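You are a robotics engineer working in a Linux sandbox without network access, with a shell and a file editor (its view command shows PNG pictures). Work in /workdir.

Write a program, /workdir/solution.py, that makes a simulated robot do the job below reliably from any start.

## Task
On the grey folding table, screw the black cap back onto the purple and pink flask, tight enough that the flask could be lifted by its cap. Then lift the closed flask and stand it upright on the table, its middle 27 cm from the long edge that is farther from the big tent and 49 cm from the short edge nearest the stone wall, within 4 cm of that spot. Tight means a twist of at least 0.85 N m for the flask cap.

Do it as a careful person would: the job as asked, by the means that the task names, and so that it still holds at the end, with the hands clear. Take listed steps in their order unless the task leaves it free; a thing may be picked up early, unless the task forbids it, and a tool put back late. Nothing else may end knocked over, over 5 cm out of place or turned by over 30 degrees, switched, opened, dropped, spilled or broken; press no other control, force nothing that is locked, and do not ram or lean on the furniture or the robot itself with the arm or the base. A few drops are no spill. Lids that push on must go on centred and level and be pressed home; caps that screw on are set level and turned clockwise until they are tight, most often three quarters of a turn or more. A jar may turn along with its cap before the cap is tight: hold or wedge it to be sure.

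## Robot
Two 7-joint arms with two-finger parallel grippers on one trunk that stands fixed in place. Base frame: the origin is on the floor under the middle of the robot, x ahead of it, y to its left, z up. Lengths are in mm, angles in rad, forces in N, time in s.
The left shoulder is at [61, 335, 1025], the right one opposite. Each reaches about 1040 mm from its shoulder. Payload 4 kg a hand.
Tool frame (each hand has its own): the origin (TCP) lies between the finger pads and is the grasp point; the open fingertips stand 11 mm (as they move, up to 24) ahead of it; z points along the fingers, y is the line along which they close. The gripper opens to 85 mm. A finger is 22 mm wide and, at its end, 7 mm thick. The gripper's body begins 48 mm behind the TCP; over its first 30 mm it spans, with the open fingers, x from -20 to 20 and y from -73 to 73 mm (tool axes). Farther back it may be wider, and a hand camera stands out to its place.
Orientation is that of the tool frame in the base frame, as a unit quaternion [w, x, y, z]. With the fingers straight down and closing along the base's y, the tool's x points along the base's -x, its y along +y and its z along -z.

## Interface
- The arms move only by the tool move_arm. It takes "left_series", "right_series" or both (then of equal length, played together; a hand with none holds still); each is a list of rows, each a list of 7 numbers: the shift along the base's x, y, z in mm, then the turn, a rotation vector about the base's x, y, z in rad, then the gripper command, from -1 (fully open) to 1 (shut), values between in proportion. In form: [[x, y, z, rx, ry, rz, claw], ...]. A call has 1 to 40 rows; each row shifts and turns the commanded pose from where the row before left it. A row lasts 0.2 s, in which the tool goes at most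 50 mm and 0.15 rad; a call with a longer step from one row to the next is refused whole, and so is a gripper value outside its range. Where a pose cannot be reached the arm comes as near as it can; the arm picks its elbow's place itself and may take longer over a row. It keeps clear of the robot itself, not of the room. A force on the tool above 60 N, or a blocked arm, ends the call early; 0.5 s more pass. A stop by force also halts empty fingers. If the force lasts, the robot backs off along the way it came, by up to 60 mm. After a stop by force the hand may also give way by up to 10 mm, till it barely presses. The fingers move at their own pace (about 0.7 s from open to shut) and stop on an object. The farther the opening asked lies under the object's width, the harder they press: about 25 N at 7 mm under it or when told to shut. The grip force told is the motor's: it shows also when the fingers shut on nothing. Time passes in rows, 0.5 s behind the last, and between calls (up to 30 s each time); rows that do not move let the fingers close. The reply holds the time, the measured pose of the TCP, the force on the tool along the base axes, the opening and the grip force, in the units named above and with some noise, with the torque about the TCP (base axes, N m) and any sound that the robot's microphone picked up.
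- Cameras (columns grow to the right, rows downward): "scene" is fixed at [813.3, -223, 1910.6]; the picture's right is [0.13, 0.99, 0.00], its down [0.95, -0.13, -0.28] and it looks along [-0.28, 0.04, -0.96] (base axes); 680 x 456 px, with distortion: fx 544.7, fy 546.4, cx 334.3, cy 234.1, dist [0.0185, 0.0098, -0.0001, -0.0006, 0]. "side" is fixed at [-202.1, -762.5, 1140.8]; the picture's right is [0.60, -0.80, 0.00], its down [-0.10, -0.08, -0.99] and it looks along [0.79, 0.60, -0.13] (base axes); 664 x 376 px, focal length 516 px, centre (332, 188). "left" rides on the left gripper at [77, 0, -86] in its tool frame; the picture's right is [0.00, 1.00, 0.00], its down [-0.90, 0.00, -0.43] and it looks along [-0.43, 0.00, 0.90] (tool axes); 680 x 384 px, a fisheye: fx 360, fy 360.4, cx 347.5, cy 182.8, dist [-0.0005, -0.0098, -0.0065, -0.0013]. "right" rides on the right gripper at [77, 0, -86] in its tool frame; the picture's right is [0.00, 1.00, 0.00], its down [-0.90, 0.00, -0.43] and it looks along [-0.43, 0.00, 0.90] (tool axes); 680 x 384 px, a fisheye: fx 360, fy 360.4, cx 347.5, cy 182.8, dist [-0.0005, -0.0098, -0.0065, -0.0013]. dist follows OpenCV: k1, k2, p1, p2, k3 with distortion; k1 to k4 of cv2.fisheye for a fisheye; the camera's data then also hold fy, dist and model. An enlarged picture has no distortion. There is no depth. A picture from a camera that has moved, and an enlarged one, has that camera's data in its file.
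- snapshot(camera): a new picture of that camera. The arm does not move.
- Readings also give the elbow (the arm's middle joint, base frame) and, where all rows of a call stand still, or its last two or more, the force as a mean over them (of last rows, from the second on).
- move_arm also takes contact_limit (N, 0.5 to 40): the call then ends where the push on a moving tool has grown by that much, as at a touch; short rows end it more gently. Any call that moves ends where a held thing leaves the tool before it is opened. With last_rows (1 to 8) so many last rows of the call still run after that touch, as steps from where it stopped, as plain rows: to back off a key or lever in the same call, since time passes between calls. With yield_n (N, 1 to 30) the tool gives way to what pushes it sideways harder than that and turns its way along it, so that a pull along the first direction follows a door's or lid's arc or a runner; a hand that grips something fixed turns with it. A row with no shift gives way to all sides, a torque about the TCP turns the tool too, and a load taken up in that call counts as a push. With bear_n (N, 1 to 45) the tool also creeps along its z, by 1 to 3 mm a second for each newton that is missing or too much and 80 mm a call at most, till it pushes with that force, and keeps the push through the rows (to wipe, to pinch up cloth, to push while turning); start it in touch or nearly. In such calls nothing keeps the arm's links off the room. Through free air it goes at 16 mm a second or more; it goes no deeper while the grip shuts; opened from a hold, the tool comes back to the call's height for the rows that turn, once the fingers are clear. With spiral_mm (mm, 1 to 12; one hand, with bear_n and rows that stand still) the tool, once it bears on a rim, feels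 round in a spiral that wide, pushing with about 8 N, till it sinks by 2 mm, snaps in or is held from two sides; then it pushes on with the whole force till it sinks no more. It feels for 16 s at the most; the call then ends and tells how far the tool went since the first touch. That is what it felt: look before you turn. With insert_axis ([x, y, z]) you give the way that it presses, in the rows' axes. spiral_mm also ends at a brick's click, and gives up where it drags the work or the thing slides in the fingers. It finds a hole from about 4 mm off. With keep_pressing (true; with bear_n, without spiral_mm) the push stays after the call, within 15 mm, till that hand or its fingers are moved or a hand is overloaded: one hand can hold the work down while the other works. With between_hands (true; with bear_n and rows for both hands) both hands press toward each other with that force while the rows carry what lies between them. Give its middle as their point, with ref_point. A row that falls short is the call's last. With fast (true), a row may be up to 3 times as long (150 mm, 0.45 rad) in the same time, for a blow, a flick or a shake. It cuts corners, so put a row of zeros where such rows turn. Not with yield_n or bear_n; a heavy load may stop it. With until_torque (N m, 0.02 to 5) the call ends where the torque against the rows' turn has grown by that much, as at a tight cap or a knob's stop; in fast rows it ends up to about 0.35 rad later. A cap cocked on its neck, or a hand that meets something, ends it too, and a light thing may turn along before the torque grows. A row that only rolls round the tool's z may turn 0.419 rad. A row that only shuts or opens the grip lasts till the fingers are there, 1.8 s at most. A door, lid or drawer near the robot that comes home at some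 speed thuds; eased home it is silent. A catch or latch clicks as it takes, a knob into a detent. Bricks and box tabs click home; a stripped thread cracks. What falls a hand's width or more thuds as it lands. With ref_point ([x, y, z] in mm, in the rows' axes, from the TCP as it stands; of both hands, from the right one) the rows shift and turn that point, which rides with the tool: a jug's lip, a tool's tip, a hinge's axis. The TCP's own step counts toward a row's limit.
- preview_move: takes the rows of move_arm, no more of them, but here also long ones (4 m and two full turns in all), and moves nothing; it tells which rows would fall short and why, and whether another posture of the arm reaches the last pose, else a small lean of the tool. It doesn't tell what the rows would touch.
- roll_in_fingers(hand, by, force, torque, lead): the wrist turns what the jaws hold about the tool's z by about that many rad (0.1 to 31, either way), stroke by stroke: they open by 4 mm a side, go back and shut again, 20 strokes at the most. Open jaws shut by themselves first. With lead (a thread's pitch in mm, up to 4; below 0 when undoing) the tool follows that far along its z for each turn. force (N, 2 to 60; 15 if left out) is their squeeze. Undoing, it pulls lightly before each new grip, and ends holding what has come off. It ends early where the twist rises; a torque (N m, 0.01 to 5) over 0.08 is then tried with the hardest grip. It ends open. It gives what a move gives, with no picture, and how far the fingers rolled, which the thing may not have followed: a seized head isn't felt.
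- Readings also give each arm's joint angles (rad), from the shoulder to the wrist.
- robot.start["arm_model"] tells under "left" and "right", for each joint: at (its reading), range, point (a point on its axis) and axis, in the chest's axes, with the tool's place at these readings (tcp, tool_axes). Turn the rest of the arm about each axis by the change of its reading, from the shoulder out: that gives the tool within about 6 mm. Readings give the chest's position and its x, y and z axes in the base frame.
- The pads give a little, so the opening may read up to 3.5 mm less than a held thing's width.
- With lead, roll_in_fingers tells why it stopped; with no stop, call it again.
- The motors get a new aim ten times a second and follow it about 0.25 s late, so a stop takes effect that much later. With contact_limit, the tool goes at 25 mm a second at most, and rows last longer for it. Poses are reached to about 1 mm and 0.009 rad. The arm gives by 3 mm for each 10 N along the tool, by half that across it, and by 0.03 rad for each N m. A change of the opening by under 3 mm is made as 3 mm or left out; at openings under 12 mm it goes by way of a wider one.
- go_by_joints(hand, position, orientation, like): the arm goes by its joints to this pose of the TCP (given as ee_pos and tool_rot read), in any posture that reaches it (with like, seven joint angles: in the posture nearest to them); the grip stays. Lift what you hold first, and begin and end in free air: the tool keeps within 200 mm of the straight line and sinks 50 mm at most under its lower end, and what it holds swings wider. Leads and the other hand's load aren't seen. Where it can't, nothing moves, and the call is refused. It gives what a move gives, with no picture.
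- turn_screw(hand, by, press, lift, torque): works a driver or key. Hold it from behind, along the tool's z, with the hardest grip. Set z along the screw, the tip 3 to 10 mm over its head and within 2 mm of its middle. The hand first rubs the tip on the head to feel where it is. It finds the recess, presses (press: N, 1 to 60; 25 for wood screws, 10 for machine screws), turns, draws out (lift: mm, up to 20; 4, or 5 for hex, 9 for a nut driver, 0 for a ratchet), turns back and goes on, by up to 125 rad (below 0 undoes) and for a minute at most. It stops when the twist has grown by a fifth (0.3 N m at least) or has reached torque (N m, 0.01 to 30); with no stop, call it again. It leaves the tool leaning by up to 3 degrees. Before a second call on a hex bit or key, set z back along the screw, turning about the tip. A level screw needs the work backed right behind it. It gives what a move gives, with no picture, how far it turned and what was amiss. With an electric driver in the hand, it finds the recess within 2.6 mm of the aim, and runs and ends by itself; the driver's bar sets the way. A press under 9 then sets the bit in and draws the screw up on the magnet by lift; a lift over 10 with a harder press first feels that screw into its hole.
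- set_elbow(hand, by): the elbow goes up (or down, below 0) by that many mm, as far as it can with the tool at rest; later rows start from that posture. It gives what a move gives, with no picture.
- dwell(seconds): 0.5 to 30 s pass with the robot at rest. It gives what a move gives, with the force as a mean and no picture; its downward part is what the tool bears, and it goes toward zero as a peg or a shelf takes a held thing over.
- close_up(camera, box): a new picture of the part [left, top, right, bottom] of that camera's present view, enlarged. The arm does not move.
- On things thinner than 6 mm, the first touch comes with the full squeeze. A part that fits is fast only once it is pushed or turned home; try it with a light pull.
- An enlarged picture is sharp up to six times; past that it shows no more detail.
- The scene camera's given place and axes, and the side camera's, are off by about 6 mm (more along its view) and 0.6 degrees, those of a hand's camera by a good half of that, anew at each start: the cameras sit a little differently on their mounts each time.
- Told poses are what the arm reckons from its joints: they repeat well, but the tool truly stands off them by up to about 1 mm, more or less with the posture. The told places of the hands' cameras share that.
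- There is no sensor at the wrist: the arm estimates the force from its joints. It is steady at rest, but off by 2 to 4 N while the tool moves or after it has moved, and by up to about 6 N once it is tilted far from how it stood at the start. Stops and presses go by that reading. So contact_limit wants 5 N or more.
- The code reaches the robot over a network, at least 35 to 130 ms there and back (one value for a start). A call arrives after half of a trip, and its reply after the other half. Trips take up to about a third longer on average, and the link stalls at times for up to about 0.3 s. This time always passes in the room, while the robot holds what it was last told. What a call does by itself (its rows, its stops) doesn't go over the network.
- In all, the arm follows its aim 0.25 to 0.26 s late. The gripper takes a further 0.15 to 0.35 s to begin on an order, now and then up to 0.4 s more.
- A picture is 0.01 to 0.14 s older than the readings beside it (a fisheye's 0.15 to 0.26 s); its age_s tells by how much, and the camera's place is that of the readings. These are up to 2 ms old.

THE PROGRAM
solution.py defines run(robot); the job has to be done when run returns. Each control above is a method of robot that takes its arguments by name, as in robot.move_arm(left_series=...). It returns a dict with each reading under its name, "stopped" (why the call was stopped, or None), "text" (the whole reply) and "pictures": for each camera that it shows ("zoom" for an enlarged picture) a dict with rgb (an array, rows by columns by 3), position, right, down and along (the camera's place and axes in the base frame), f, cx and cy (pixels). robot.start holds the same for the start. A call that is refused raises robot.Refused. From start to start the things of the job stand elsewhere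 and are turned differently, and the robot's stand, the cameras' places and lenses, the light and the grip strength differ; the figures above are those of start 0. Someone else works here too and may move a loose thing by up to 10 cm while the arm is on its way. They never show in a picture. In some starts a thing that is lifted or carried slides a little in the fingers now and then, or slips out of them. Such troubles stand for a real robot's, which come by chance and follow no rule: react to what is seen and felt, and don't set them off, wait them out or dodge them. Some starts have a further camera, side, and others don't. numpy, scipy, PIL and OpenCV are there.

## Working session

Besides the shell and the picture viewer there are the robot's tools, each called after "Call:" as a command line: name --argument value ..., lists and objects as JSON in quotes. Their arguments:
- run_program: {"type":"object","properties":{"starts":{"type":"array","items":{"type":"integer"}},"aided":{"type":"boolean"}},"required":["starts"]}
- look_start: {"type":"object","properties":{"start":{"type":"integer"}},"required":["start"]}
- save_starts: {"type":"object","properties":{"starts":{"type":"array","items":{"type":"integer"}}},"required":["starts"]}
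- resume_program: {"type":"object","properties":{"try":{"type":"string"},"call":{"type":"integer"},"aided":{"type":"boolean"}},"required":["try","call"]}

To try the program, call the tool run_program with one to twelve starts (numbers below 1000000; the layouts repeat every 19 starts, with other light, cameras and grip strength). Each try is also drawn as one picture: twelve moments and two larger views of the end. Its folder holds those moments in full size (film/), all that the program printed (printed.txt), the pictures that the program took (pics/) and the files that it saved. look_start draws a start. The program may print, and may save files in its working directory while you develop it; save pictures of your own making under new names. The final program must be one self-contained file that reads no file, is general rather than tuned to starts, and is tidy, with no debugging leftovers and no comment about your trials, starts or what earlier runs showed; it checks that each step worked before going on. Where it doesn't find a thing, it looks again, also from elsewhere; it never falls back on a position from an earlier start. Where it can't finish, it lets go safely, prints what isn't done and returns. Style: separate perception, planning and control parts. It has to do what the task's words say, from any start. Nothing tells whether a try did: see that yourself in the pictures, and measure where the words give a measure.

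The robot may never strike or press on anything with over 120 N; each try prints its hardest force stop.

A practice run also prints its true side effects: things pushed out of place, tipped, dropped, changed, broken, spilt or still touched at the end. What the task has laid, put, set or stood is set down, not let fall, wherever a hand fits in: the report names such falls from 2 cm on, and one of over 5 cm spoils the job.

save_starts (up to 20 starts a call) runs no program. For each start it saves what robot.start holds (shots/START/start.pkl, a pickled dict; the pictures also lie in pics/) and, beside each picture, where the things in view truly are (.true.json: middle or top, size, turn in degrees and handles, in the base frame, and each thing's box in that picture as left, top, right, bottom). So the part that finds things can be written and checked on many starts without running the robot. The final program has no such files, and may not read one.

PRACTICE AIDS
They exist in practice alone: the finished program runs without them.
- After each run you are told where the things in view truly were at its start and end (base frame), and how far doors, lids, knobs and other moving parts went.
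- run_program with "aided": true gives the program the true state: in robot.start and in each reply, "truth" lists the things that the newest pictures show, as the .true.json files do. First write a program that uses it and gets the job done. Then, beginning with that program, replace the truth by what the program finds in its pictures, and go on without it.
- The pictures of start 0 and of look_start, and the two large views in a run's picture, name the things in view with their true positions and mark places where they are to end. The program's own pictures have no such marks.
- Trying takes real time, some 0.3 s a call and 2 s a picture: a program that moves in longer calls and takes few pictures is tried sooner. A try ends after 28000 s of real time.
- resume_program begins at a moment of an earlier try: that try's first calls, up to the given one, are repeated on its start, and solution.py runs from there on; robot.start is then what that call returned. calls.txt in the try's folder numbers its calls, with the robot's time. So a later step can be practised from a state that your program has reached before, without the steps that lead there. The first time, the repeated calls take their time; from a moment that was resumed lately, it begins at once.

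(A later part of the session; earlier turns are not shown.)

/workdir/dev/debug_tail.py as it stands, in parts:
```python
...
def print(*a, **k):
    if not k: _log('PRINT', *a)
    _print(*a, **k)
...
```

```bash
cd /workdir; sed -n 520,1000p solution.py
```

```text
        slope = np.column_stack([view.sample(pixels, edges[..., k]) for k in (0, 1)])
        return np.where(view.shows(pixels), np.sum(slope * normals, axis=1), 0.3)

    simplex = np.vstack([np.zeros(3), 1.5 * np.eye(3)])
    best = minimize(lambda x: -np.sum(support(x) - 0.3), simplex[0], method="Nelder-Mead",
                    options={"initial_simplex": simplex, "xatol": 0.1, "fatol": 1.0}).x
    return replace(moved(best), support=float(np.mean(support(best))))


def match_rest(view, edges, point, rest, level):
    """The cap in one resting pose, roughly laid on the edges near a point, with its gain."""
    caps = [resting_cap(point, yaw, rest, level) for yaw in np.arange(-np.pi, np.pi, np.pi / 18)]
    cap, shift, gain = max(((cap, *match_outline(view, edges, cap)) for cap in caps),
                           key=lambda match: match[2])
    middle = view.on_level(view.project(cap.middle) + shift, cap.middle[2])
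    return (cap, -np.inf) if middle is None else (replace(cap, middle=middle), gain)


def fit_rests(view, point, rests, level):
    """The cap in each of some resting poses; the promising ones are polished."""
    edges = view.edges(1.3 * view.scale_at(point))
    matches = [match_rest(view, edges, point, rest, level) for rest in rests]
    best_gain = max(gain for _, gain in matches)
    return [polish_cap(view, cap) if gain > 0.6 * best_gain else cap for cap, gain in matches]


def find_cap(views, point, least_support, rests=(UPRIGHT, *TOPPLED), level=TABLE_HEIGHT):
    """The cap near a point, in the resting pose that fits all views best; None if none fits."""
    fits = [fit_rests(view, point, rests, level)
            for view in views if view.shows(view.project(point))]
    alike = max(zip(*fits), default=(),
                key=lambda caps: sum(max(cap.support, least_support - 0.1) for cap in caps))
    return max((cap for cap in alike if cap.support > least_support), default=None,
               key=lambda cap: cap.support)


def held_rim_shift(view, base, axes, direction):
    """How far along a direction the held cap is from the place that its base should have.

    Goes by the arc of its lower rim that faces the camera; None if that doesn't stand out.
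    """
    angles = np.linspace(-0.6, 0.6, 41)[:, None]
    outward = np.cos(angles) * axes[:, 0] + np.sin(angles) * axes[:, 1]
    shifts = np.arange(-14, 14, 0.1)
    arcs = base + CAP_RADIUS * outward + shifts[:, None, None] * direction
    outside = view.sample(view.project(arcs + 0.7 * outward))
    inside = view.sample(view.project(arcs - 0.7 * outward))
    contrast = np.mean((outside - inside) / (outside + inside + 20), axis=1)
    return shifts[np.argmax(contrast)] if contrast.max() > 0.1 else None


# ======================================================================================
# Planning
# ======================================================================================

SHOULDER = {"left": np.array([61.0, 335.0, 1025.0]), "right": np.array([61.0, -335.0, 1025.0])}
WRIST_BEHIND_TCP = 309.0
WRIST_NEAREST, WRIST_FARTHEST = 300.0, 715.0
LEAN_RANGE = (-0.5, 1.3)
SELF_RIGHTING_TILT = 0.8
SIDE_LEAN = np.pi / 2 - 0.1

# Balls (x, y, z, radius, in tool axes) that enclose the open hand, its camera and the wrist
HAND_BALLS = np.array([(0, side * y, z, radius) for side in (-1, 1)
                       for y, z, radius in [(46, 4, 15), (50, -22, 20), (52, -58, 27)]]
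                      + [(0, 0, -80, 38), (0, 0, -120, 42), (77, 0, -95, 35), (50, 0, -125, 35)]
                      + [(0, 0, -z, 52) for z in range(170, 380, 45)], float)

TRAVEL_HEIGHT = TABLE_HEIGHT + 320
CAP_BELOW_TCP = 23.5
FLASK_BELOW_TCP = 98.0
FLASK_BEHIND_TCP = 8.0
FLASK_AZIMUTH = 0.9
SEATING_AZIMUTH = 2.2
CAP_STANDOFFS = (130, 65)
FLASK_STANDOFFS = (165, 82)

# Places picked for the arms' reach: where the cap is put on, where the cap waits for
# that, and where the flask may wait while the cap is fetched
WORK_SPOT = np.array([650.0, 100.0, TABLE_HEIGHT])
CAP_SPOTS = [np.array([x, y, TABLE_HEIGHT]) for x, y in [(680, 300), (660, 380), (690, 250)]]
FLASK_SPOTS = [np.array([x, y, TABLE_HEIGHT])
               for x, y in [(680, -280), (820, -280), (620, -150), (900, -100), (850, 100)]]

# Pairs of hand poses from which the cameras overlook the table, and where a hand waits
LOOKOUTS = [{"left": np.array(left), "right": np.array(right)} for left, right in [
    ((600, 120, 1100, 0.0, 0.85), (560, -380, 1120, 0.5, 1.0)),
    ((590, 320, 1080, 0.0, 0.7), (600, -240, 1100, 0.2, 0.7)),
    ((720, 250, 1100, 0.0, 1.1), (600, -420, 1100, 0.0, 0.8)),
    ((640, 0, 1120, -0.5, 1.0), (700, -380, 1100, 0.9, 1.1)),
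    ((560, 400, 1100, 0.3, 0.6), (560, -200, 1120, 0.7, 1.0))]]
ASIDE = {"left": np.array([570, 370, 1090, 0.1, 0.65]), "right": LOOKOUTS[0]["right"]}
READY_POSTURE = {"left": [0.9, 0.2, 0.4, 1.8, 0.7, 0.5, -1.1],
                 "right": [-0.8, 0.1, -0.3, 2.0, 1.9, -0.9, -1.3]}


@dataclass
class Scene:
    """What is known of the things: the flask by its foot, the cap while it is on the table."""
    table: Table = None
    flask: np.ndarray = None
    cap: Cap = None
    cap_on_flask: bool = False


@dataclass
class Transfer:
    """A hand takes a thing at one pose, lifts it and puts it down at another."""
    take: np.ndarray
    put: np.ndarray
    lift: float

    def carry(self):
        return [raised(self.take, self.lift), raised(self.put, self.lift)]


def wrist_offset(hand, pose):
    return backed(pose, WRIST_BEHIND_TCP)[:3] - SHOULDER[hand]


def in_reach(hand, poses):
    return all(WRIST_NEAREST - 1 < np.linalg.norm(wrist_offset(hand, pose)) < WRIST_FARTHEST
               for pose in poses)


def overhead(hand, pose):
    """The pose at travel height, moved toward or from the shoulder as far as reach asks."""
    high = raised(pose, TRAVEL_HEIGHT - pose[2])
    offset = wrist_offset(hand, high)
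    out = np.hypot(*offset[:2])
    allowed = np.clip(out, WRIST_NEAREST, np.sqrt((WRIST_FARTHEST - 15) ** 2 - offset[2] ** 2))
    return high + np.r_[(allowed / out - 1) * offset[:2], 0, 0, 0]


def route(hand, start, goal):
    """Poses that lead to a goal: directly if it is near, else over the top of all things."""
    if gap(start, goal) < 120 and abs(start[3] - goal[3]) < 0.7:
        return [goal]
    return [overhead(hand, pose) for pose in (start, goal) if pose[2] < TRAVEL_HEIGHT] + [goal]


def way_out(hand, pose):
    """Poses that take an open hand off what it held and out of the way."""
    if pose[4] > LEAN_RANGE[1] + 0.05:
        frees = [backed(pose, distance) for distance in (115, 88)]
        free = next((free for free in frees if in_reach(hand, [free])), pose)
    else:
        free = raised(pose, np.clip(TRAVEL_HEIGHT - pose[2], 0, 60))
    return [free, *route(hand, free, ASIDE[hand])]


def along_path(poses, count=8):
    return np.vstack([np.linspace(a, b, count) for a, b in zip(poses, poses[1:])])


def hand_clearance(poses, foot, radius, height):
    """Least distance between the hand on a path and an upright cylinder."""
    middles = np.array([pose[:3] + HAND_BALLS[:, :3] @ tool_axes(*pose[3:]).T
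                        for pose in along_path(poses)]) - foot
    beside = np.maximum(np.linalg.norm(middles[..., :2], axis=-1) - radius, 0)
    above = np.maximum(middles[..., 2] - height, 0)
    return np.min(np.hypot(beside, above) - HAND_BALLS[:, 3])


def clears_flask(poses, foot):
    return hand_clearance(poses, foot, FLASK_RADIUS, FLASK_HEIGHT) > 15


def passes_by(start, end, obstacle, distance):
    """Whether a straight way keeps its distance from a point, or at least comes no nearer."""
    nearest = min(gap(point, obstacle) for point in np.linspace(start[:3], end[:3], 30))
    return nearest > min(distance, gap(start, obstacle) - 1)


def cap_grip(middle, azimuth, lean):
    """The pose that has the cap between the fingertips, with these just clear of the table."""
    lowest = TABLE_HEIGHT + 2.5 + 10 * np.cos(lean) + 11 * abs(np.sin(lean))
    return backed(pose_at([*middle[:2], max(middle[2], lowest)], azimuth, lean), 11)


def upright_cap_ways(cap, toward):
    """(cost, azimuth, lean, lean at the end) of the grips that keep off the loop."""
    for azimuth, lean in product(toward + np.arange(-1.2, 1.3, 0.1), (0.5, 0.25, 0.75, 1.0)):
        off_loop = abs(wrap(2 * (azimuth - cap.yaw))) / 2
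        loop_is_ahead = np.cos(azimuth - cap.yaw) > 0
        if off_loop < (0.9 if loop_is_ahead or lean < 0.3 else 0.55):
            cost = 0.5 * (azimuth - toward) ** 2 + off_loop ** 2 + abs(lean - 0.5)
            yield cost, azimuth, lean, lean


def toppled_cap_ways(cap, toward):
    """The same for a toppled cap: a change of lean rights it, or else it is only moved."""
    for sign, lean in product((1, -1), np.linspace(*LEAN_RANGE, 10)):
        azimuth = toward + wrap(cap.yaw + (sign < 0) * np.pi - toward)
        end_lean = np.clip(lean + sign * cap.tilt, *LEAN_RANGE)
        tilt_left = cap.tilt - abs(end_lean - lean)
        if tilt_left < SELF_RIGHTING_TILT:
            yield max(tilt_left, 0.3) + 0.1 * abs(lean), azimuth, lean, end_lean
        for skew in (0, -0.3, 0.3, -0.6, 0.6):
            yield 2 + abs(lean - 0.3) + 3 * abs(skew), azimuth + skew, lean, lean


def cap_transfers(scene, hand, start, standoff, must_stand=False):
    """Ways of bringing the cap to a waiting spot, best first, each with its whole path.

    The cap ends upright or, failing that, lying so that the left hand can right it.
    """
    cap = scene.cap
    toward = bearing(cap.middle - SHOULDER[hand])
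    ways = (toppled_cap_ways if cap.tilt else upright_cap_ways)(cap, toward)
    for _, azimuth, lean, end_lean in sorted(ways):
        stays_toppled = cap.tilt and lean == end_lean
        take = cap_grip(cap.middle, azimuth, lean)
        entry = [start, *route(hand, start, backed(take, standoff)), take]
        if (stays_toppled and must_stand) or not (in_reach(hand, entry[1:])
                                                  and clears_flask(entry, scene.flask)):
            continue
        for spot, swing in product(CAP_SPOTS, (0, -1.3, 1.3)):
            put = cap_grip(spot, bearing(spot - SHOULDER[hand]) + swing, end_lean)
            transfer = Transfer(take, put, 55 if cap.tilt else 20)
            rest = [take, *transfer.carry(), put, overhead(hand, put)]
            moved = replace(cap, middle=np.r_[spot[:2], cap.middle[2]],
                            yaw=cap.yaw + put[3] - azimuth)
            if (scene.table.margin(spot) > 80 and in_reach(hand, rest)
                    and clears_flask(rest, scene.flask) and passes_by(take, put, scene.flask, 100)
                    and (not stays_toppled or can_be_stood(replace(scene, cap=moved)))):
                yield transfer, entry[1:] + rest[1:]
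                break


def can_be_stood(scene):
    return any(cap_transfers(scene, "left", ASIDE["left"], CAP_STANDOFFS[0], True))


def lifting_grip(cap):
    """The grip from straight above, with the loop between the fingers."""
    azimuth = (cap.yaw - SEATING_AZIMUTH) % np.pi + SEATING_AZIMUTH - np.pi
    return cap_grip(cap.middle, azimuth, 0.0)


def over_mouth(mouth, height):
    """The pose that holds the cap's open side at a height over the flask's mouth."""
    return pose_at(mouth + (CAP_BELOW_TCP + height) * UP, SEATING_AZIMUTH, 0.0)


def lifting_path(grip, mouth):
    turned = raised(grip, FLASK_HEIGHT + 30) + [0, 0, 0, (SEATING_AZIMUTH - grip[3]) * 0.6, 0]
    return [grip, turned, over_mouth(mouth, 30)]


def cap_is_handy(cap):
    """Whether the left hand can lift the cap from straight above onto the work spot."""
    path = lifting_path(lifting_grip(cap), WORK_SPOT + FLASK_HEIGHT * UP)
    return (not cap.tilt and cap.middle[1] > WORK_SPOT[1] + 110 and in_reach("left", path)
            and clears_flask(path[:2], WORK_SPOT))


def flask_grip(foot, azimuth):
    """The grip from the side, with the flask deep in the jaws."""
    return pose_at(foot + FLASK_BELOW_TCP * UP + FLASK_BEHIND_TCP * heading(azimuth), azimuth,
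                   SIDE_LEAN)


def foot_in_grip(grip):
    return np.r_[(grip[:3] - FLASK_BEHIND_TCP * heading(grip[3]))[:2], TABLE_HEIGHT]


def clears_cap(transfer, path, cap):
    foot = np.r_[cap.middle[:2], TABLE_HEIGHT]
    return (passes_by(transfer.take, transfer.put, foot, 100)
            and hand_clearance(path, foot, 45, 56) > 3)


def flask_transfers(scene, spots, start, standoff):
    """Ways of carrying the flask to one of some spots, best first, each with its whole path."""
    azimuths = sorted(np.arange(-0.3, 1.9, 0.15), key=lambda a: abs(a - FLASK_AZIMUTH))
    for spot, azimuth in product(spots, azimuths):
        take = flask_grip(scene.flask, azimuth)
        entry = [start, *route("right", start, backed(take, standoff))]
        if not (in_reach("right", [*entry[1:], take]) and clears_flask(entry, scene.flask)):
            continue
        for end_azimuth in azimuths:
            transfer = Transfer(take, flask_grip(spot, end_azimuth), 25)
            path = [*entry, take, *transfer.carry(), transfer.put,
                    backed(transfer.put, FLASK_STANDOFFS[0])]
            if (scene.table.margin(spot) > 80 and in_reach("right", path[1:])
                    and (scene.cap_on_flask or clears_cap(transfer, path, scene.cap))):
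                yield transfer, path[1:]
                break


def parking_spots(scene):
    """Spots for the flask from which it doesn't hinder fetching the cap."""
    return [spot for spot in FLASK_SPOTS if gap(spot, scene.flask) > 50
            and any(any(cap_transfers(replace(scene, flask=spot), hand, ASIDE[hand],
                                      CAP_STANDOFFS[0])) for hand in SHOULDER)]


# ======================================================================================
# Control
# ======================================================================================

ROW_SECONDS = 0.2
MOST_ROWS = 40
LAST_JOINT_END = 2.95


class Setback(Exception):
    """A step didn't work; the job may go on after a fresh look."""


class Link:
    """Calls the robot and keeps its latest readings."""

    def __init__(self, robot):
        self.robot = robot
        self.readings = dict(robot.start)
        self.at_rest = False

    def call(self, control, **arguments):
        try:
            reply = getattr(self.robot, control)(**arguments)
        except self.robot.Refused as refusal:
            raise Setback(f"{control} was refused: {refusal}") from refusal
        self.readings.update(reply)
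        return reply

    def drive(self, control, **arguments):
        self.at_rest = False
        return self.call(control, **arguments)

    def settle(self):
        if not self.at_rest:
            self.call("dwell", seconds=0.5)
            self.at_rest = True


class Arm:
    def __init__(self, link, name):
        self.link, self.name = link, name
        self.claw = -1.0
        self.azimuth = 0.0
        self.mount = None
        self.lens = None

    def read(self, key):
        return self.link.readings[f"{self.name}_{key}"]

    @property
    def position(self):
        return np.array(self.read("ee_pos"), float)

    @property
    def axes(self):
        return Rotation.from_quat(np.roll(self.read("tool_rot"), -1)).as_matrix()

    @property
    def pose(self):
        axes = self.axes
        self.azimuth += wrap(np.arctan2(axes[0, 1], -axes[1, 1]) - self.azimuth)
        return pose_at(self.position, self.azimuth, np.arctan2(axes[2, 0], -axes[2, 2]))

    @property
    def room_to_turn(self):
        """How far the wrist can still turn clockwise."""
        return LAST_JOINT_END - self.read("joint angles")[6]

    def holds(self, width):
        return self.claw > 0 and -5 < self.read("opening") - width < 8

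    # ---- Moving

    def rows_through(self, poses):
        position, axes, rows = self.position, self.axes, []
        for pose in poses:
            next_axes = tool_axes(*pose[3:])
            twist = Rotation.from_matrix(next_axes @ axes.T).as_rotvec()
            rows.append(np.r_[pose[:3] - position, twist, self.claw].tolist())
            position, axes = pose[:3], next_axes
        return rows

    def play(self, rows, **options):
        """Runs rows; gives the reason why they were stopped, or None."""
        self.azimuth = self.pose[3] + sum(row[5] for row in rows) / 2
        return self.link.drive("move_arm", **{f"{self.name}_series": rows}, **options)["stopped"]

    def can_follow(self, path):
        rows = self.rows_through(along_path([self.pose, *path], 4)[1:][:MOST_ROWS])
        reply = self.link.call("preview_move", **{f"{self.name}_series": rows})
        return f"{self.name} hand would fall short" not in reply

    def first_workable(self, transfers):
        return next((transfer for transfer, path in islice(transfers, 12) if self.can_follow(path)),
                    None)

    def level_jaws(self):
        """Takes out any sideways tilt, which a move that fell short can leave."""
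        tilt = np.array(self.rows_through([self.pose])[0][3:6])
        count = int(np.linalg.norm(tilt) / 0.03)
        if count:
            self.play([[0, 0, 0, *(tilt / count).tolist(), self.claw]] * min(count, MOST_ROWS))

    def glide(self, path, speed, touch):
        """Plays a path with a gentle start and end; tells whether it ended at a touch."""
        self.level_jaws()
        poses = np.array([self.pose, *path])
        legs = np.diff(poses, axis=0)
        seconds = np.maximum(np.linalg.norm(legs[:, :3], axis=1) / speed,
                             np.linalg.norm(legs[:, 3:], axis=1) / 0.65)
        marks = np.r_[0, np.cumsum(seconds + 1e-6)]
        count = int(marks[-1] / ROW_SECONDS)
        pace = np.r_[0.33, 0.67, np.ones(count), 0.67, 0.33] if count else np.ones(1)
        steps = np.column_stack([np.interp(np.cumsum(pace) / pace.sum() * marks[-1], marks, column)
                                 for column in poses.T])
        options = {"contact_limit": touch} if touch else {}
        for first in range(0, len(steps), MOST_ROWS):
            stopped = self.play(self.rows_through(steps[first:first + MOST_ROWS]), **options)
            if stopped and touch and "left the tool" not in stopped:
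                return True
            if stopped:
                raise Setback(f"the {self.name} hand was stopped: {stopped}")
        return False

    def move(self, *path, speed=200.0, touch=None):
        """Goes through poses, and once more to the last one if it missed that by a little.

        With a touch force, tells whether it met something.
        """
        goal = path[-1]
        met = self.glide(path, speed, touch)
        if not met and 3 < np.linalg.norm(self.position - goal[:3]) < 25:
            met = self.glide([goal], min(speed, 50), touch)
        miss = self.pose - goal
        if not met and (np.linalg.norm(miss[:3]) > 10 or np.linalg.norm(miss[3:]) > 0.1):
            raise Setback(f"the {self.name} hand fell short of its aim")
        return met

    def travel(self, goal):
        if not np.allclose(self.pose, goal, atol=[3, 3, 3, 0.03, 0.03]):
            self.move(*route(self.name, self.pose, goal))

    def take_ready_posture(self, pose):
        """Goes to a pose with the joints such that the wrist has room to turn either way."""
        quaternion = np.roll(Rotation.from_matrix(tool_axes(*pose[3:])).as_quat(), 1)
        self.link.drive("go_by_joints", hand=self.name, position=pose[:3].tolist(),
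                        orientation=quaternion.tolist(), like=READY_POSTURE[self.name])
        self.azimuth = pose[3]

    def lower(self, expected):
        """Goes down till what it holds rests on something, about at the expected height."""
        for _ in range(3):
            height = self.position[2]
            if height < expected + 3:
                return
            met = self.move(raised(self.pose, expected - 5 - height), speed=25, touch=6)
            if not met or height - self.position[2] < 3:
                return

    def turn_clockwise(self, angle, **options):
        count = min(MOST_ROWS, int(np.ceil(abs(angle) / 0.12)))
        step = float(np.clip(angle / count, -0.12, 0.12))
        return self.play([[0, 0, 0, 0, 0, -step, self.claw]] * count, **options)

    def stay(self, **options):
        return self.play([[0, 0, 0, 0, 0, 0, self.claw]] * 2, **options)

    def open(self):
        if self.claw > -1:
            self.claw = -1.0
            self.stay()

    def shut_on(self, width, thing):
        self.claw = 1.0
        self.stay()
        if not self.holds(width):
            raise Setback(f"the {self.name} hand didn't get hold of the {thing}")

    def grip_cap(self, grip):
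        self.move(backed(grip, 18))
        if self.move(grip, speed=40, touch=10) and np.linalg.norm(self.position - grip[:3]) > 3:
            raise Setback("the fingers met something on their way round the cap")
```

```bash
cd /workdir; sed -n 1000,1440p solution.py
```

```text
            raise Setback("the fingers met something on their way round the cap")
        self.shut_on(2 * CAP_RADIUS, "cap")

    # ---- Looking

    def picture(self, box=None):
        self.link.settle()
        if box is None:
            return self.link.call("snapshot", camera=self.name)["pictures"][self.name]
        return self.link.call("close_up", camera=self.name, box=box)["pictures"]["zoom"]

    def box_around(self, point, radius):
        """The part of the camera's picture that shows a ball; None if it lies outside."""
        local = (point - self.position) @ self.axes
        middle, half = self.lens.project(local), radius * self.lens.scale_at(local)
        box = np.clip([middle - half, middle + half], 0, self.lens.size - 1)
        return box.ravel().astype(int).tolist() if self.lens.shows(middle, 8) else None

    def look(self, at=None, radius=75.0):
        """A view from the hand's camera, enlarged round a point if one is given and in sight."""
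        picture = self.picture(None if at is None else self.box_around(at, radius))
        mount = np.zeros(4) if self.mount is None else self.mount
        return hand_view(picture, self.position, self.axes, self.read("opening"), mount)

    def calibrate(self):
        """Measures the camera's mount on the open fingers, once that is possible."""
        if self.lens is None:
            self.lens = View(self.picture())
            self.lens.position = (self.lens.position - self.position) @ self.axes
            self.lens.axes = self.lens.axes @ self.axes
        if self.mount is None:
            view = View(self.picture(self.box_around(self.position + 10 * self.axes[:, 0], 58)))
            self.mount = measure_mount(view, self.position, self.axes, self.read("opening"))


# ======================================================================================
# The job
# ======================================================================================

MOST_STEPS = 48
MOST_SETBACKS = 20
LIFT_HEIGHT = 58.0

# Twists in N m. The aim leaves a margin for the arms' rough estimate; a weak grip may
# slip before it, and then less is enough.
TWIST_AIM = 1.45 * TIGHT_TWIST
TWIST_ENOUGH = 1.2 * TIGHT_TWIST
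TWIST_OF_RESISTANCE = 0.4
TWIST_PER_RAD = 4.5

# A cap that resists before this turn is cocked on its thread.
LEAST_TURN = 2.5


class Job:
    """Looks at the table, does the next step that it calls for, and so on to the end."""

    def __init__(self, robot):
        self.link = Link(robot)
        self.left, self.right = Arm(self.link, "left"), Arm(self.link, "right")
        self.scene = Scene()
        self.setbacks = 0
        self.turned = 0.0
        self.idle_moments = None
        self.cap_tight = False
        self.flask_set_down = False
        self.done = False

    def work(self):
        self.attempt(self.get_ready)
        for _ in range(MOST_STEPS):
            self.attempt(self.advance)
            for arm in (self.left, self.right):
                self.attempt(self.set_down, arm)
                if not self.attempt(self.withdraw, arm):
                    self.attempt(self.withdraw, arm)
            if self.done or self.setbacks >= MOST_SETBACKS:
                return

    def attempt(self, step, *arguments):
        """Tells whether a step worked. A picture that no fit can handle is a setback, too."""
        try:
            step(*arguments)
        except (Setback, ValueError, cv2.error) as setback:
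            print(f"Setback: {setback}.")
            self.setbacks += 1
            return False
        return True

    def advance(self):
        scene = self.scene
        self.survey()
        spot = scene.table.point(FROM_LONG_EDGE, FROM_SHORT_EDGE)
        if not scene.cap_on_flask:
            self.turned, self.cap_tight, self.flask_set_down = 0.0, False, False
        if self.flask_set_down and gap(scene.flask, spot) < SPOT_TOLERANCE / 2:
            self.done = True
        elif self.cap_tight:
            self.flask_set_down = False
            self.carry_flask(self.take_flask([spot]), LIFT_HEIGHT)
            self.flask_set_down = True
        elif scene.cap_on_flask or cap_is_handy(scene.cap):
            self.close_flask()
        else:
            self.bring_cap_nearer()

    def get_ready(self):
        for arm in (self.right, self.left):
            arm.take_ready_posture(LOOKOUTS[0][arm.name])

    def set_down(self, arm):
        """Lowers what a hand still holds onto the table."""
        if arm.holds(2 * FLASK_RADIUS):
            arm.lower(TABLE_HEIGHT + FLASK_BELOW_TCP)
        elif arm.holds(2 * CAP_RADIUS) and not self.scene.cap_on_flask:
            arm.lower(cap_grip(np.zeros(3), 0, arm.pose[4])[2])

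    def withdraw(self, arm):
        """Lets go and takes a hand out of the way."""
        arm.open()
        if arm.position[2] < TRAVEL_HEIGHT + 20:
            arm.move(*way_out(arm.name, arm.pose))
            arm.take_ready_posture(ASIDE[arm.name])

    # ---- Looking about

    def overviews(self):
        """Both hands' views from where they are, then from one pair of lookouts after another.

        After repeated setbacks it begins with other lookouts.
        """
        pairs = [{}, *LOOKOUTS]
        first = self.setbacks // 2 % len(pairs)
        for poses in pairs[first:] + pairs[:first]:
            for arm in (self.right, self.left):
                arm.travel(poses.get(arm.name, arm.pose))
                arm.calibrate()
            yield [self.right.look(), self.left.look()]

    def survey(self):
        """Finds the table, the flask and the cap."""
        scene, all_views, sighting = self.scene, [], None
        for views in self.overviews():
            all_views += views
            scene.table = scene.table or find_table(all_views)
            sighting = sight_flask(views) or sighting
            if scene.table and sighting:
                scene.flask, scene.cap_on_flask = sighting
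                if scene.cap_on_flask or self.search_cap(views):
                    return
        missing = "table" if not scene.table else "cap" if sighting else "standing flask"
        raise Setback(f"the {missing} wasn't found")

    def search_cap(self, views):
        scene = self.scene
        for view in views[::-1]:
            for spot in dark_spots(without_flask(view, scene.flask), scene.table)[:3]:
                close_ups = [without_flask(arm.look(spot), scene.flask)
                             for arm in (self.left, self.right)]
                scene.cap = find_cap(close_ups, spot, CLEAR_SUPPORT)
                if scene.cap:
                    return True
        return False

    def look_at_cap(self, arm):
        known = self.scene.cap
        seen = find_cap([arm.look(known.middle)], known.middle, FAINT_SUPPORT)
        if seen is None or (seen.support < CLEAR_SUPPORT and not seen.lies_like(known)):
            raise Setback("the cap isn't where it was")
        self.scene.cap = seen

    def look_at_flask(self):
        seen = find_flask(self.right.look(), self.scene.flask)
        if seen is None:
            raise Setback("the flask isn't seen standing where it was")
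        self.scene.flask = seen

    def check_flask_stayed(self):
        for arm in (self.right, self.left):
            seen = find_flask(arm.look(), self.scene.flask)
            if seen is not None:
                if gap(seen, self.scene.flask) > 20:
                    raise Setback("the flask has moved")
                return

    # ---- Fetching the cap

    def plan_cap(self, arm, standoff):
        return arm.first_workable(cap_transfers(self.scene, arm.name, arm.pose, standoff))

    def bring_cap_nearer(self):
        """Fetches the cap with either hand or, if the flask hinders that, moves the flask."""
        for arm, other in ((self.left, self.right), (self.right, self.left)):
            if self.plan_cap(arm, CAP_STANDOFFS[0]):
                other.travel(ASIDE[other.name])
                self.fetch_cap(arm)
                return
        transfer = self.take_flask(parking_spots(self.scene))
        self.carry_flask(transfer, transfer.lift)

    def approach_cap(self, arm):
        """Closes in on the cap in two stages, planning anew after each look."""
        far, near = CAP_STANDOFFS
        standoff = far
        for _ in range(5):
            planned, transfer = self.scene.cap, self.plan_cap(arm, standoff)
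            if transfer is None:
                raise Setback("there is no clear way to fetch the cap")
            *way, end = route(arm.name, arm.pose, backed(transfer.take, standoff))
            if way:
                arm.move(*way)
                self.check_flask_stayed()
            arm.move(end)
            self.look_at_cap(arm)
            if self.scene.cap.lies_like(planned):
                if standoff == near:
                    transfer.take[:2] += (self.scene.cap.middle - planned.middle)[:2]
                    return transfer
                standoff = near
        raise Setback("the cap isn't seen lying still")

    def fetch_cap(self, arm):
        transfer = self.approach_cap(arm)
        arm.grip_cap(transfer.take)
        arm.move(*transfer.carry(), speed=140)
        arm.lower(transfer.put[2])
        arm.open()

    # ---- Carrying the flask

    def take_flask(self, spots):
        """Closes in on the flask and grips it so that it can be carried to one of the spots."""
        arm = self.right
        self.left.travel(ASIDE["left"])
        far, near = FLASK_STANDOFFS
        standoff = far
        for _ in range(5):
            planned = self.scene.flask
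            transfer = arm.first_workable(flask_transfers(self.scene, spots, arm.pose, standoff))
            if transfer is None:
                raise Setback("there is no clear way to carry the flask")
            arm.travel(backed(transfer.take, standoff))
            self.look_at_flask()
            if gap(self.scene.flask, planned) > 20:
                standoff = far
            elif standoff == far:
                standoff = near
            else:
                transfer.take[:3] += self.scene.flask - planned
                arm.move(backed(transfer.take, near - 10), transfer.take, speed=90)
                arm.shut_on(2 * FLASK_RADIUS, "flask")
                return transfer
        raise Setback("the flask isn't seen standing still")

    def carry_flask(self, transfer, lift):
        """Lifts the flask, carries it low and level, and stands it down."""
        arm = self.right
        arm.move(raised(transfer.take, lift), speed=70)
        arm.lower(transfer.take[2] + transfer.lift + 5)
        height = arm.position[2] - transfer.take[2]
        if height > transfer.lift + 8:
            raise Setback("the flask slid in the fingers as it was lifted")
        arm.move(raised(transfer.put, height), speed=110)
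        arm.lower(transfer.put[2])
        slide = arm.position[2] - transfer.put[2]
        arm.open()
        self.scene.flask = foot_in_grip(transfer.put)
        if slide > 12:
            raise Setback("the flask slid in the fingers before it was set down")

    def hold_flask_on_work_spot(self):
        arm = self.right
        transfer = self.take_flask([WORK_SPOT])
        if gap(self.scene.flask, WORK_SPOT) > 20:
            self.carry_flask(transfer, transfer.lift)
            self.look_at_flask()
            if gap(self.scene.flask, WORK_SPOT) > 20:
                raise Setback("the flask didn't arrive on the work spot")
            arm.move(flask_grip(self.scene.flask, arm.pose[3]), speed=60)
            arm.shut_on(2 * FLASK_RADIUS, "flask")

    # ---- Putting the cap on

    def close_flask(self):
        self.hold_flask_on_work_spot()
        middle, azimuth = self.look_at_seated_cap() if self.scene.cap_on_flask else self.seat_cap()
        self.grip_seated_cap(middle, azimuth)
        self.screw_cap_down()

    def look_at_mouth(self):
        top = self.scene.flask + FLASK_HEIGHT * UP
        for height in (15, 45):
            self.left.travel(over_mouth(top, height))
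            mouth = find_mouth(self.left.look(top, 55), self.scene.flask)
            if mouth is not None:
                return mouth
        raise Setback("the flask's open mouth isn't seen")

    def look_at_seated_cap(self):
        """The middle of a cap that is on the neck, and an azimuth that keeps off its loop."""
        top = self.scene.flask + FLASK_HEIGHT * UP
        self.left.travel(over_mouth(top, 58))
        cap = find_cap([self.left.look(top)], top, FAINT_SUPPORT, [UPRIGHT], top[2] - CAP_SINKS)
        if cap is None:
            raise Setback("the cap isn't seen on the flask")
        return cap.middle if gap(cap.middle, top) < 4 else top, lifting_grip(cap)[3]

    def held_cap_shift(self, base, axis):
        """How far the cap's base is from a place in the tool, along one of the tool's axes."""
        arm = self.left
        place = arm.position + arm.axes @ base
        shift = held_rim_shift(arm.look(place, 50), place, arm.axes, arm.axes[:, axis])
        return shift or 0.0

    def seat_cap(self):
        """Lifts the cap onto the neck and lets go of it there; gives its middle and azimuth."""
        arm = self.left
        mouth = self.look_at_mouth()
        for standoff in CAP_STANDOFFS:
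            arm.travel(backed(lifting_grip(self.scene.cap), standoff))
            self.look_at_cap(arm)
            if not cap_is_handy(self.scene.cap):
                raise Setback("the cap doesn't stand ready")
        arm.grip_cap(cap_grip(self.scene.cap.middle, arm.pose[3], 0.0))
        grip = arm.pose
        base = np.array([0, 0, grip[2] - TABLE_HEIGHT])
        base[0] = self.held_cap_shift(base, 0)
        aim = mouth - base[0] * heading(SEATING_AZIMUTH)
        arm.move(*lifting_path(grip, aim)[1:], over_mouth(aim, 16), speed=220)
        for offset in ([0, 0, 0], [3, 0, 0], [-3, 0, 0], [0, 3, 0], [0, -3, 0]):
            if self.sink_cap(aim + offset, base):
                self.scene.cap_on_flask = True
                middle = arm.position + arm.axes @ base
                arm.open()
                return np.clip(middle, mouth + offset - 2, mouth + offset + 2), arm.pose[3]
            arm.move(over_mouth(aim, 16), speed=60)
        self.put_cap_back()
        raise Setback("the cap didn't go over the neck")

    def sink_cap(self, aim, base):
        """Lowers the held cap onto the neck; tells whether it went down to the thread."""
        arm = self.left
        if gap(arm.position, aim) > 0.6:
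            arm.move(over_mouth(aim, 16), speed=60)
        sunk_below = aim[2] - 0.6 * CAP_SINKS + base[2]
        for touch in (7, 12):
            if arm.position[2] > sunk_below:
                arm.move(over_mouth(aim, -CAP_SINKS - 4), speed=20, touch=touch)
        if self.held_cap_shift(base, 2) > 3:
            self.put_cap_back()
            raise Setback("the cap slid in the fingers and may not be level")
        if arm.position[2] > sunk_below:
            arm.stay(bear_n=8, spiral_mm=5)
        if not arm.holds(2 * CAP_RADIUS):
            raise Setback("the cap has slipped from the fingers")
        return arm.position[2] < sunk_below

    def put_cap_back(self):
        """Draws the held cap off the neck and stands it on the table."""
        arm = self.left
        clear = TABLE_HEIGHT + FLASK_HEIGHT + CAP_BELOW_TCP + 20
        if arm.move(raised(arm.pose, clear - arm.position[2]), speed=20, touch=10):
            raise Setback("the cap doesn't come off the neck")
        self.scene.cap_on_flask = False
        put = cap_grip(CAP_SPOTS[0], 0.0, 0.0)
        arm.move(raised(put, clear - put[2]), raised(put, 20))
        arm.lower(put[2])

    # ---- Screwing it down

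    def moments(self):
        """The moment against the cap's turn, as each hand feels it."""
        self.link.settle()
        return np.array([self.left.read("moment")[2], -self.right.read("moment")[2]])

    def grip_seated_cap(self, middle, azimuth):
        arm = self.left
        sunk = CAP_SINKS + THREAD_PITCH * min(self.turned / (2 * np.pi), 1.0)
        grip = over_mouth(np.r_[middle[:2], TABLE_HEIGHT + FLASK_HEIGHT], -sunk)
        grip[3] = azimuth
        if abs(azimuth - arm.pose[3]) > 0.2 or gap(arm.position, grip) > 8:
            high = raised(grip, 60)
            arm.move(raised(arm.pose, max(0.0, high[2] - arm.position[2])), high)
        arm.move(raised(grip, 8), speed=25, touch=10)
        arm.move(grip, speed=25, touch=10)
        arm.shut_on(2 * CAP_RADIUS, "cap")
        self.idle_moments = self.moments()

    def turn_cap(self, angle, **options):
        """Turns the held cap, after a new grip if the wrist is at its end; tells if it stopped."""
        arm = self.left
        if arm.room_to_turn < 0.15:
            arm.open()
            self.grip_seated_cap(arm.position, arm.pose[3] + np.pi)
        start = arm.pose[3]
        stopped = arm.turn_clockwise(min(angle, arm.room_to_turn), **options)
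        self.turned += start - arm.pose[3]
        return stopped

    def tighten(self, aim):
        """Turns the cap in small steps up to a twist; gives the twist that it took."""
        twists, end = [0.0], self.turned + 1.15
        while twists[-1] < aim and self.turned < end and len(twists) < 25:
            self.turn_cap(np.clip((aim + 0.05 - twists[-1]) / TWIST_PER_RAD, 0.03, 0.12))
            felt = self.moments() - self.idle_moments
            twists.append(max(felt.mean(), felt.max() - 0.3))
            if len(twists) > 4 and max(twists) < TWIST_OF_RESISTANCE / 2:
                break
        return twists[-1] if twists[-1] >= aim else np.mean(sorted(twists)[-2:])

    def screw_cap_down(self):
        twist, tightenings = 0.0, 0
        for _ in range(6):
            if twist < TWIST_OF_RESISTANCE and not self.turn_cap(
                    np.inf, bear_n=8, until_torque=TWIST_OF_RESISTANCE):
                continue
            if self.turned > LEAST_TURN:
                twist = max(twist, self.tighten(TWIST_AIM))
                tightenings += twist >= TWIST_OF_RESISTANCE
            elif self.tighten(TWIST_OF_RESISTANCE) >= TWIST_OF_RESISTANCE:
                self.left.turn_clockwise(-self.turned - 0.3)
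                break
            if twist > TWIST_ENOUGH or tightenings == 3:
                break
        self.cap_tight = twist >= TIGHT_TWIST
        if twist < TWIST_OF_RESISTANCE:
            self.put_cap_back()
            raise Setback("the cap didn't take the thread")
        if not self.cap_tight:
            raise Setback("the grip slips before the cap is tight")


def run(robot):
    job = Job(robot)
    job.work()
    if job.done:
        print("Done: the cap is tight and the flask stands on its spot.")
    elif job.cap_tight:
        print("Not done: the cap is tight, but the flask isn't seen standing on its spot.")
    else:
        print("Not done: the cap isn't screwed tight and the flask isn't on its spot.")
```

```bash
cd /workdir; for r in 027_start1013 023_start1002 027_start1014 023_start1004; do echo "== $r"; cat runs/$r/printed.txt; done; sed -n 125,165p runs/027_start1013/calls.txt | cut -c1-200
```

```text
== 027_start1013
Setback: the left hand was stopped: stopped in row 12 (left hand): the held thing left the tool; the commanded pose is now the measured one.
Setback: the cap doesn't come off the neck.
Setback: the flask slid in the fingers as it was lifted.
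Done: the cap is tight and the flask stands on its spot.
== 023_start1002
Setback: the left hand was stopped: stopped in row 14 (left hand): the held thing left the tool; the commanded pose is now the measured one.
Done: the cap is tight and the flask stands on its spot.
== 027_start1014
Setback: the flask slid in the fingers before it was set down.
Setback: the cap slid in the fingers and may not be level.
Setback: the left hand was stopped: stopped in row 16 (left hand): the held thing left the tool; the commanded pose is now the measured one.
Setback: the cap isn't seen lying still.
Done: the cap is tight and the flask stands on its spot.
== 023_start1004
Setback: the grip slips before the cap is tight.
Done: the cap is tight and the flask stands on its spot.
125 227.7 s snapshot
126 229.9 s move_arm
127 231.8 s move_arm
128 236.6 s move_arm
129 237.7 s dwell
130 237.7 s close_up
131 243.4 s move_arm
132 246.8 s move_arm
133 248.3 s move_arm
134 250.4 s move_arm
135 251.4 s dwell
136 254.8 s move_arm
137 255.5 s move_arm
138 256.6 s dwell
139 257.3 s move_arm
140 258.4 s dwell
141 259.1 s move_arm
142 260.2 s dwell
143 261.0 s move_arm
144 262.0 s dwell
145 262.8 s move_arm
146 263.8 s dwell
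147 264.6 s move_arm
148 265.6 s dwell
149 266.4 s move_arm
150 267.5 s dwell
151 268.2 s move_arm
152 269.3 s dwell
153 270.1 s move_arm
154 271.1 s dwell
155 272.5 s move_arm
156 278.2 s move_arm
157 279.4 s go_by_joints
158 280.8 s move_arm
159 285.9 s move_arm
160 287.0 s go_by_joints
161 289.6 s move_arm
162 290.6 s dwell
163 290.7 s snapshot
164 290.8 s snapshot
165 293.4 s move_arm
```

```bash
cd /workdir; cat > solution.py <<'EOF'
def run(robot):
    s = robot.start
    print("moments", s["left_moment"][2], -s["right_moment"][2], "grip", s["left_grasp_force"], s["left_opening"], "pos", s["left_ee_pos"])
    r = robot.dwell(seconds=0.5)
    print("moments", r["left_moment"][2], -r["right_moment"][2])
EOF
for r in 023_start1002 027_start1014 023_start1004; do echo "== $r"; grep -n "" runs/$r/calls.txt | awk '{print}' | tail -n 90 | cut -d: -f2 | awk '{printf "%s:%s:%s ", $1,$2,$4}'; echo; done
```

```text
== 023_start1002
157:279.0:dwell 158:280.1:move_arm 159:280.9:move_arm 160:282.0:dwell 161:282.8:move_arm 162:283.9:dwell 163:284.7:move_arm 164:285.8:dwell 165:286.6:move_arm 166:287.7:dwell 167:288.9:move_arm 168:289.6:move_arm 169:290.7:dwell 170:291.5:move_arm 171:292.6:dwell 172:293.4:move_arm 173:294.5:dwell 174:295.3:move_arm 175:296.4:dwell 176:305.9:move_arm 177:307.2:move_arm 178:309.0:move_arm 179:315.4:move_arm 180:316.2:move_arm 181:319.6:move_arm 182:321.2:move_arm 183:323.0:move_arm 184:324.1:dwell 185:329.7:move_arm 186:330.5:move_arm 187:331.6:dwell 188:332.4:move_arm 189:333.5:dwell 190:334.3:move_arm 191:335.4:dwell 192:336.9:move_arm 193:343.4:move_arm 194:346.7:move_arm 195:348.3:move_arm 196:350.6:move_arm 197:351.7:dwell 198:352.5:move_arm 199:353.6:dwell 200:354.4:move_arm 201:355.5:dwell 202:356.3:move_arm 203:357.4:dwell 204:358.2:move_arm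 205:359.3:dwell 206:360.2:move_arm 207:361.3:dwell 208:362.1:move_arm 209:363.2:dwell 210:364.0:move_arm 211:365.1:dwell 212:365.9:move_arm 213:367.0:dwell 214:367.8:move_arm 215:368.9:dwell 216:369.7:move_arm 217:370.8:dwell 218:372.2:move_arm 219:376.4:move_arm 220:377.7:go_by_joints 221:379.1:move_arm 222:384.9:move_arm 223:387.1:go_by_joints 224:388.2:dwell 225:388.3:snapshot 226:388.5:snapshot 227:388.6:preview_move 228:392.9:move_arm 229:394.0:dwell 230:394.1:snapshot 231:394.3:preview_move 232:396.1:move_arm 233:397.2:dwell 234:397.3:snapshot 235:399.5:move_arm 236:401.1:move_arm 237:403.3:move_arm 238:405.9:move_arm 239:409.4:move_arm 240:412.3:move_arm 241:414.4:move_arm 242:419.9:move_arm 243:421.3:go_by_joints 244:422.4:dwell 245:422.5:snapshot 246:422.6:snapshot 
== 027_start1014
258:459.8:move_arm 259:464.9:move_arm 260:466.1:dwell 261:466.2:close_up 262:470.7:move_arm 263:471.8:dwell 264:471.9:close_up 265:474.9:move_arm 266:476.0:dwell 267:476.1:close_up 268:479.4:move_arm 269:481.3:move_arm 270:483.4:move_arm 271:484.5:dwell 272:484.6:close_up 273:488.1:move_arm 274:490.2:move_arm 275:492.0:move_arm 276:493.1:dwell 277:493.2:close_up 278:511.5:move_arm 279:514.1:move_arm 280:515.7:move_arm 281:517.6:move_arm 282:519.2:move_arm 283:521.5:move_arm 284:522.6:dwell 285:532.0:move_arm 286:532.8:move_arm 287:533.9:dwell 288:534.8:move_arm 289:535.9:dwell 290:536.8:move_arm 291:537.9:dwell 292:538.7:move_arm 293:539.8:dwell 294:540.6:move_arm 295:541.8:dwell 296:542.6:move_arm 297:543.7:dwell 298:544.5:move_arm 299:545.6:dwell 300:546.5:move_arm 301:547.5:dwell 302:548.4:move_arm 303:549.5:dwell 304:550.3:move_arm 305:551.4:dwell 306:552.3:move_arm 307:553.4:dwell 308:554.2:move_arm 309:555.3:dwell 310:556.1:move_arm 311:557.3:dwell 312:559.5:move_arm 313:566.8:move_arm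 314:567.6:move_arm 315:568.9:go_by_joints 316:570.3:move_arm 317:575.3:move_arm 318:577.1:go_by_joints 319:579.9:move_arm 320:581.5:move_arm 321:582.7:dwell 322:582.8:snapshot 323:582.9:snapshot 324:584.6:move_arm 325:584.7:preview_move 326:590.6:move_arm 327:591.7:dwell 328:591.9:snapshot 329:592.0:preview_move 330:593.9:move_arm 331:595.0:dwell 332:595.1:snapshot 333:597.4:move_arm 334:599.3:move_arm 335:601.5:move_arm 336:604.1:move_arm 337:607.1:move_arm 338:609.1:move_arm 339:610.6:move_arm 340:612.5:move_arm 341:618.2:move_arm 342:619.6:go_by_joints 343:622.5:move_arm 344:624.1:move_arm 345:625.2:dwell 346:625.4:snapshot 347:625.5:snapshot 
== 023_start1004
131:201.3:dwell 132:202.1:move_arm 133:203.3:dwell 134:204.1:move_arm 135:205.2:dwell 136:206.1:move_arm 137:207.2:dwell 138:207.9:move_arm 139:209.0:dwell 140:209.9:move_arm 141:211.1:dwell 142:211.9:move_arm 143:213.0:dwell 144:213.8:move_arm 145:214.9:dwell 146:215.7:move_arm 147:216.8:dwell 148:218.4:move_arm 149:224.3:move_arm 150:225.7:go_by_joints 151:227.1:move_arm 152:232.6:move_arm 153:238.1:go_by_joints 154:239.2:dwell 155:239.3:snapshot 156:239.4:snapshot 157:239.5:preview_move 158:243.9:move_arm 159:245.0:dwell 160:245.1:snapshot 161:245.2:preview_move 162:246.8:move_arm 163:247.9:dwell 164:247.9:snapshot 165:250.2:move_arm 166:252.1:move_arm 167:257.1:move_arm 168:258.2:dwell 169:258.3:close_up 170:262.2:move_arm 171:265.6:move_arm 172:267.2:move_arm 173:269.4:move_arm 174:270.5:dwell 175:271.5:move_arm 176:272.3:move_arm 177:273.4:dwell 178:274.2:move_arm 179:275.3:dwell 180:276.1:move_arm 181:277.2:dwell 182:277.9:move_arm 183:279.0:dwell 184:279.8:move_arm 185:280.9:dwell 186:281.7:move_arm 187:282.8:dwell 188:283.6:move_arm 189:284.7:dwell 190:285.4:move_arm 191:286.5:dwell 192:288.1:move_arm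 193:291.4:move_arm 194:292.2:go_by_joints 195:293.6:move_arm 196:299.4:move_arm 197:301.3:go_by_joints 198:302.4:dwell 199:302.4:snapshot 200:302.6:snapshot 201:302.7:preview_move 202:306.9:move_arm 203:308.0:dwell 204:308.1:snapshot 205:308.2:preview_move 206:310.0:move_arm 207:311.1:dwell 208:311.2:snapshot 209:313.6:move_arm 210:315.7:move_arm 211:317.9:move_arm 212:320.5:move_arm 213:323.8:move_arm 214:326.3:move_arm 215:328.4:move_arm 216:334.1:move_arm 217:336.3:go_by_joints 218:337.4:dwell 219:337.5:snapshot 220:337.6:snapshot 
```

Call:
resume_program --try "027_start1013" --call 135 --aided true

```text
start 1013: the program ran to its end; ended at 253 s after 1 calls; force stops 0; side effects: flask is still touched; flask/cap is still touched; picture: runs/028_start1013/film.png
truly, at the start (base frame, mm): drinking flask middle [545.0, -42.0, 828.0], turned -26.0 degrees; grey folding table top [877.0, 51.0, 720.0], turned 180.0 degrees
truly, at the end (base frame, mm): drinking flask middle [652.0, 101.0, 828.0], turned -34.0 degrees; grey folding table top [877.0, 51.0, 720.0], turned 180.0 degrees; flask cap middle [644.0, 105.0, 948.0], turned 155.0 degrees; grey folding table middle [877.0, 51.0, 359.0], turned 180.0 degrees
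moments 0.02 -0.33 grip 37.4 49.6 pos [652.4, 100.5, 943.4]
moments 0.02 -0.17
```

Call:
resume_program --try "027_start1013" --call 154 --aided true

```text
start 1013: the program ran to its end; ended at 272 s after 1 calls; force stops 0; side effects: flask is still touched; flask/cap is still touched; picture: runs/029_start1013/film.png
truly, at the start (base frame, mm): drinking flask middle [545.0, -42.0, 828.0], turned -26.0 degrees; grey folding table top [877.0, 51.0, 720.0], turned 180.0 degrees
truly, at the end (base frame, mm): drinking flask middle [652.0, 101.0, 829.0], turned -56.0 degrees; grey folding table top [877.0, 51.0, 720.0], turned 180.0 degrees; flask cap middle [659.0, 108.0, 947.0], turned 49.0 degrees; grey folding table middle [877.0, 51.0, 359.0], turned 180.0 degrees
moments 1.52 1.09 grip 37.3 49.6 pos [653.0, 100.6, 942.6]
moments 1.4 0.97
```

Call:
resume_program --try "023_start1002" --call 197 --aided true

```text
start 1002: the program ran to its end; ended at 353 s after 1 calls; force stops 0; side effects: flask is still touched; flask/cap is still touched; picture: runs/030_start1002/film.png
truly, at the start (base frame, mm): drinking flask middle [881.0, -87.0, 828.0], turned 112.0 degrees; grey folding table top [927.0, -49.0, 720.0], turned 180.0 degrees
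truly, at the end (base frame, mm): drinking flask middle [652.0, 99.0, 829.0], turned 97.0 degrees; grey folding table top [927.0, -49.0, 720.0], turned 180.0 degrees; flask cap middle [643.0, 102.0, 947.0], turned 165.0 degrees; grey folding table middle [927.0, -49.0, 359.0], turned 180.0 degrees
moments 0.0 0.18 grip 24.1 49.6 pos [652.4, 99.0, 943.0]
moments 0.0 0.19
```

Call:
resume_program --try "023_start1002" --call 217 --aided true

```text
start 1002: the program ran to its end; ended at 372 s after 1 calls; force stops 0; side effects: flask is still touched; flask/cap is still touched; picture: runs/031_start1002/film.png
truly, at the start (base frame, mm): drinking flask middle [881.0, -87.0, 828.0], turned 112.0 degrees; grey folding table top [927.0, -49.0, 720.0], turned 180.0 degrees
truly, at the end (base frame, mm): drinking flask middle [652.0, 99.0, 829.0], turned 65.0 degrees; grey folding table top [927.0, -49.0, 720.0], turned 180.0 degrees; flask cap middle [646.0, 105.0, 947.0], turned 133.0 degrees; grey folding table middle [927.0, -49.0, 359.0], turned 180.0 degrees
moments 0.73 0.77 grip 23.1 48.8 pos [652.1, 98.3, 943.0]
moments 0.66 0.7
```

Call:
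resume_program --try "027_start1014" --call 284 --aided true

```text
start 1014: the program ran to its end; ended at 524 s after 1 calls; force stops 0; side effects: flask is still touched; flask/cap is still touched; picture: runs/032_start1014/film.png
truly, at the start (base frame, mm): drinking flask middle [572.0, 29.0, 828.0], turned -20.0 degrees; grey folding table top [877.0, 51.0, 720.0], turned 180.0 degrees
truly, at the end (base frame, mm): drinking flask middle [649.0, 100.0, 829.0], turned -25.0 degrees; grey folding table top [877.0, 51.0, 720.0], turned 180.0 degrees; flask cap middle [643.0, 107.0, 950.0], turned 126.0 degrees; grey folding table middle [877.0, 51.0, 359.0], turned 180.0 degrees
moments 0.07 -0.15 grip 24.0 49.6 pos [648.4, 98.7, 947.7]
moments 0.07 -0.15
```

Call:
resume_program --try "027_start1014" --call 311 --aided true

```text
start 1014: the program ran to its end; ended at 558 s after 1 calls; force stops 0; side effects: flask is still touched; flask/cap is still touched; picture: runs/033_start1014/film.png
truly, at the start (base frame, mm): drinking flask middle [572.0, 29.0, 828.0], turned -20.0 degrees; grey folding table top [877.0, 51.0, 720.0], turned 180.0 degrees
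truly, at the end (base frame, mm): drinking flask middle [647.0, 98.0, 829.0], turned -55.0 degrees; grey folding table top [877.0, 51.0, 720.0], turned 180.0 degrees; flask cap middle [638.0, 97.0, 948.0], turned -164.0 degrees; grey folding table middle [877.0, 51.0, 359.0], turned 180.0 degrees
moments 1.28 0.82 grip 24.3 49.3 pos [650.2, 98.4, 945.2]
moments 1.3 0.82
```

Call:
resume_program --try "023_start1004" --call 174 --aided true

```text
start 1004: the program ran to its end; ended at 272 s after 1 calls; force stops 0; side effects: flask is still touched; flask/cap is still touched; picture: runs/034_start1004/film.png
truly, at the start (base frame, mm): drinking flask middle [743.0, -144.0, 828.0], turned -141.0 degrees; grey folding table top [877.0, 1.0, 720.0], turned -180.0 degrees
truly, at the end (base frame, mm): drinking flask middle [652.0, 102.0, 829.0], turned 28.0 degrees; grey folding table top [877.0, 1.0, 720.0], turned 180.0 degrees; flask cap middle [644.0, 97.0, 947.0], turned -143.0 degrees; grey folding table middle [877.0, 1.0, 359.0], turned 180.0 degrees
moments -0.06 0.12 grip 23.7 49.7 pos [651.8, 102.7, 943.5]
moments -0.1 0.18
```

Call:
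resume_program --try "023_start1004" --call 191 --aided true

```text
start 1004: the program ran to its end; ended at 288 s after 1 calls; force stops 0; side effects: flask is still touched; flask/cap is still touched; picture: runs/035_start1004/film.png
truly, at the start (base frame, mm): drinking flask middle [743.0, -144.0, 828.0], turned -141.0 degrees; grey folding table top [877.0, 1.0, 720.0], turned -180.0 degrees
truly, at the end (base frame, mm): drinking flask middle [648.0, 102.0, 829.0], turned 18.0 degrees; grey folding table top [877.0, 1.0, 720.0], turned 180.0 degrees; flask cap middle [639.0, 99.0, 948.0], turned -154.0 degrees; grey folding table middle [877.0, 1.0, 359.0], turned 180.0 degrees
moments 1.12 1.55 grip 23.8 49.3 pos [652.2, 102.5, 943.8]
moments 1.06 1.49
```

```bash
cd /workdir; cp solution.py dev/probe_moments.py; cp dev/solution_run023.py solution.py; cmp solution.py dev/solution_run023.py && wc -l solution.py
```

```text
1440 solution.py
```

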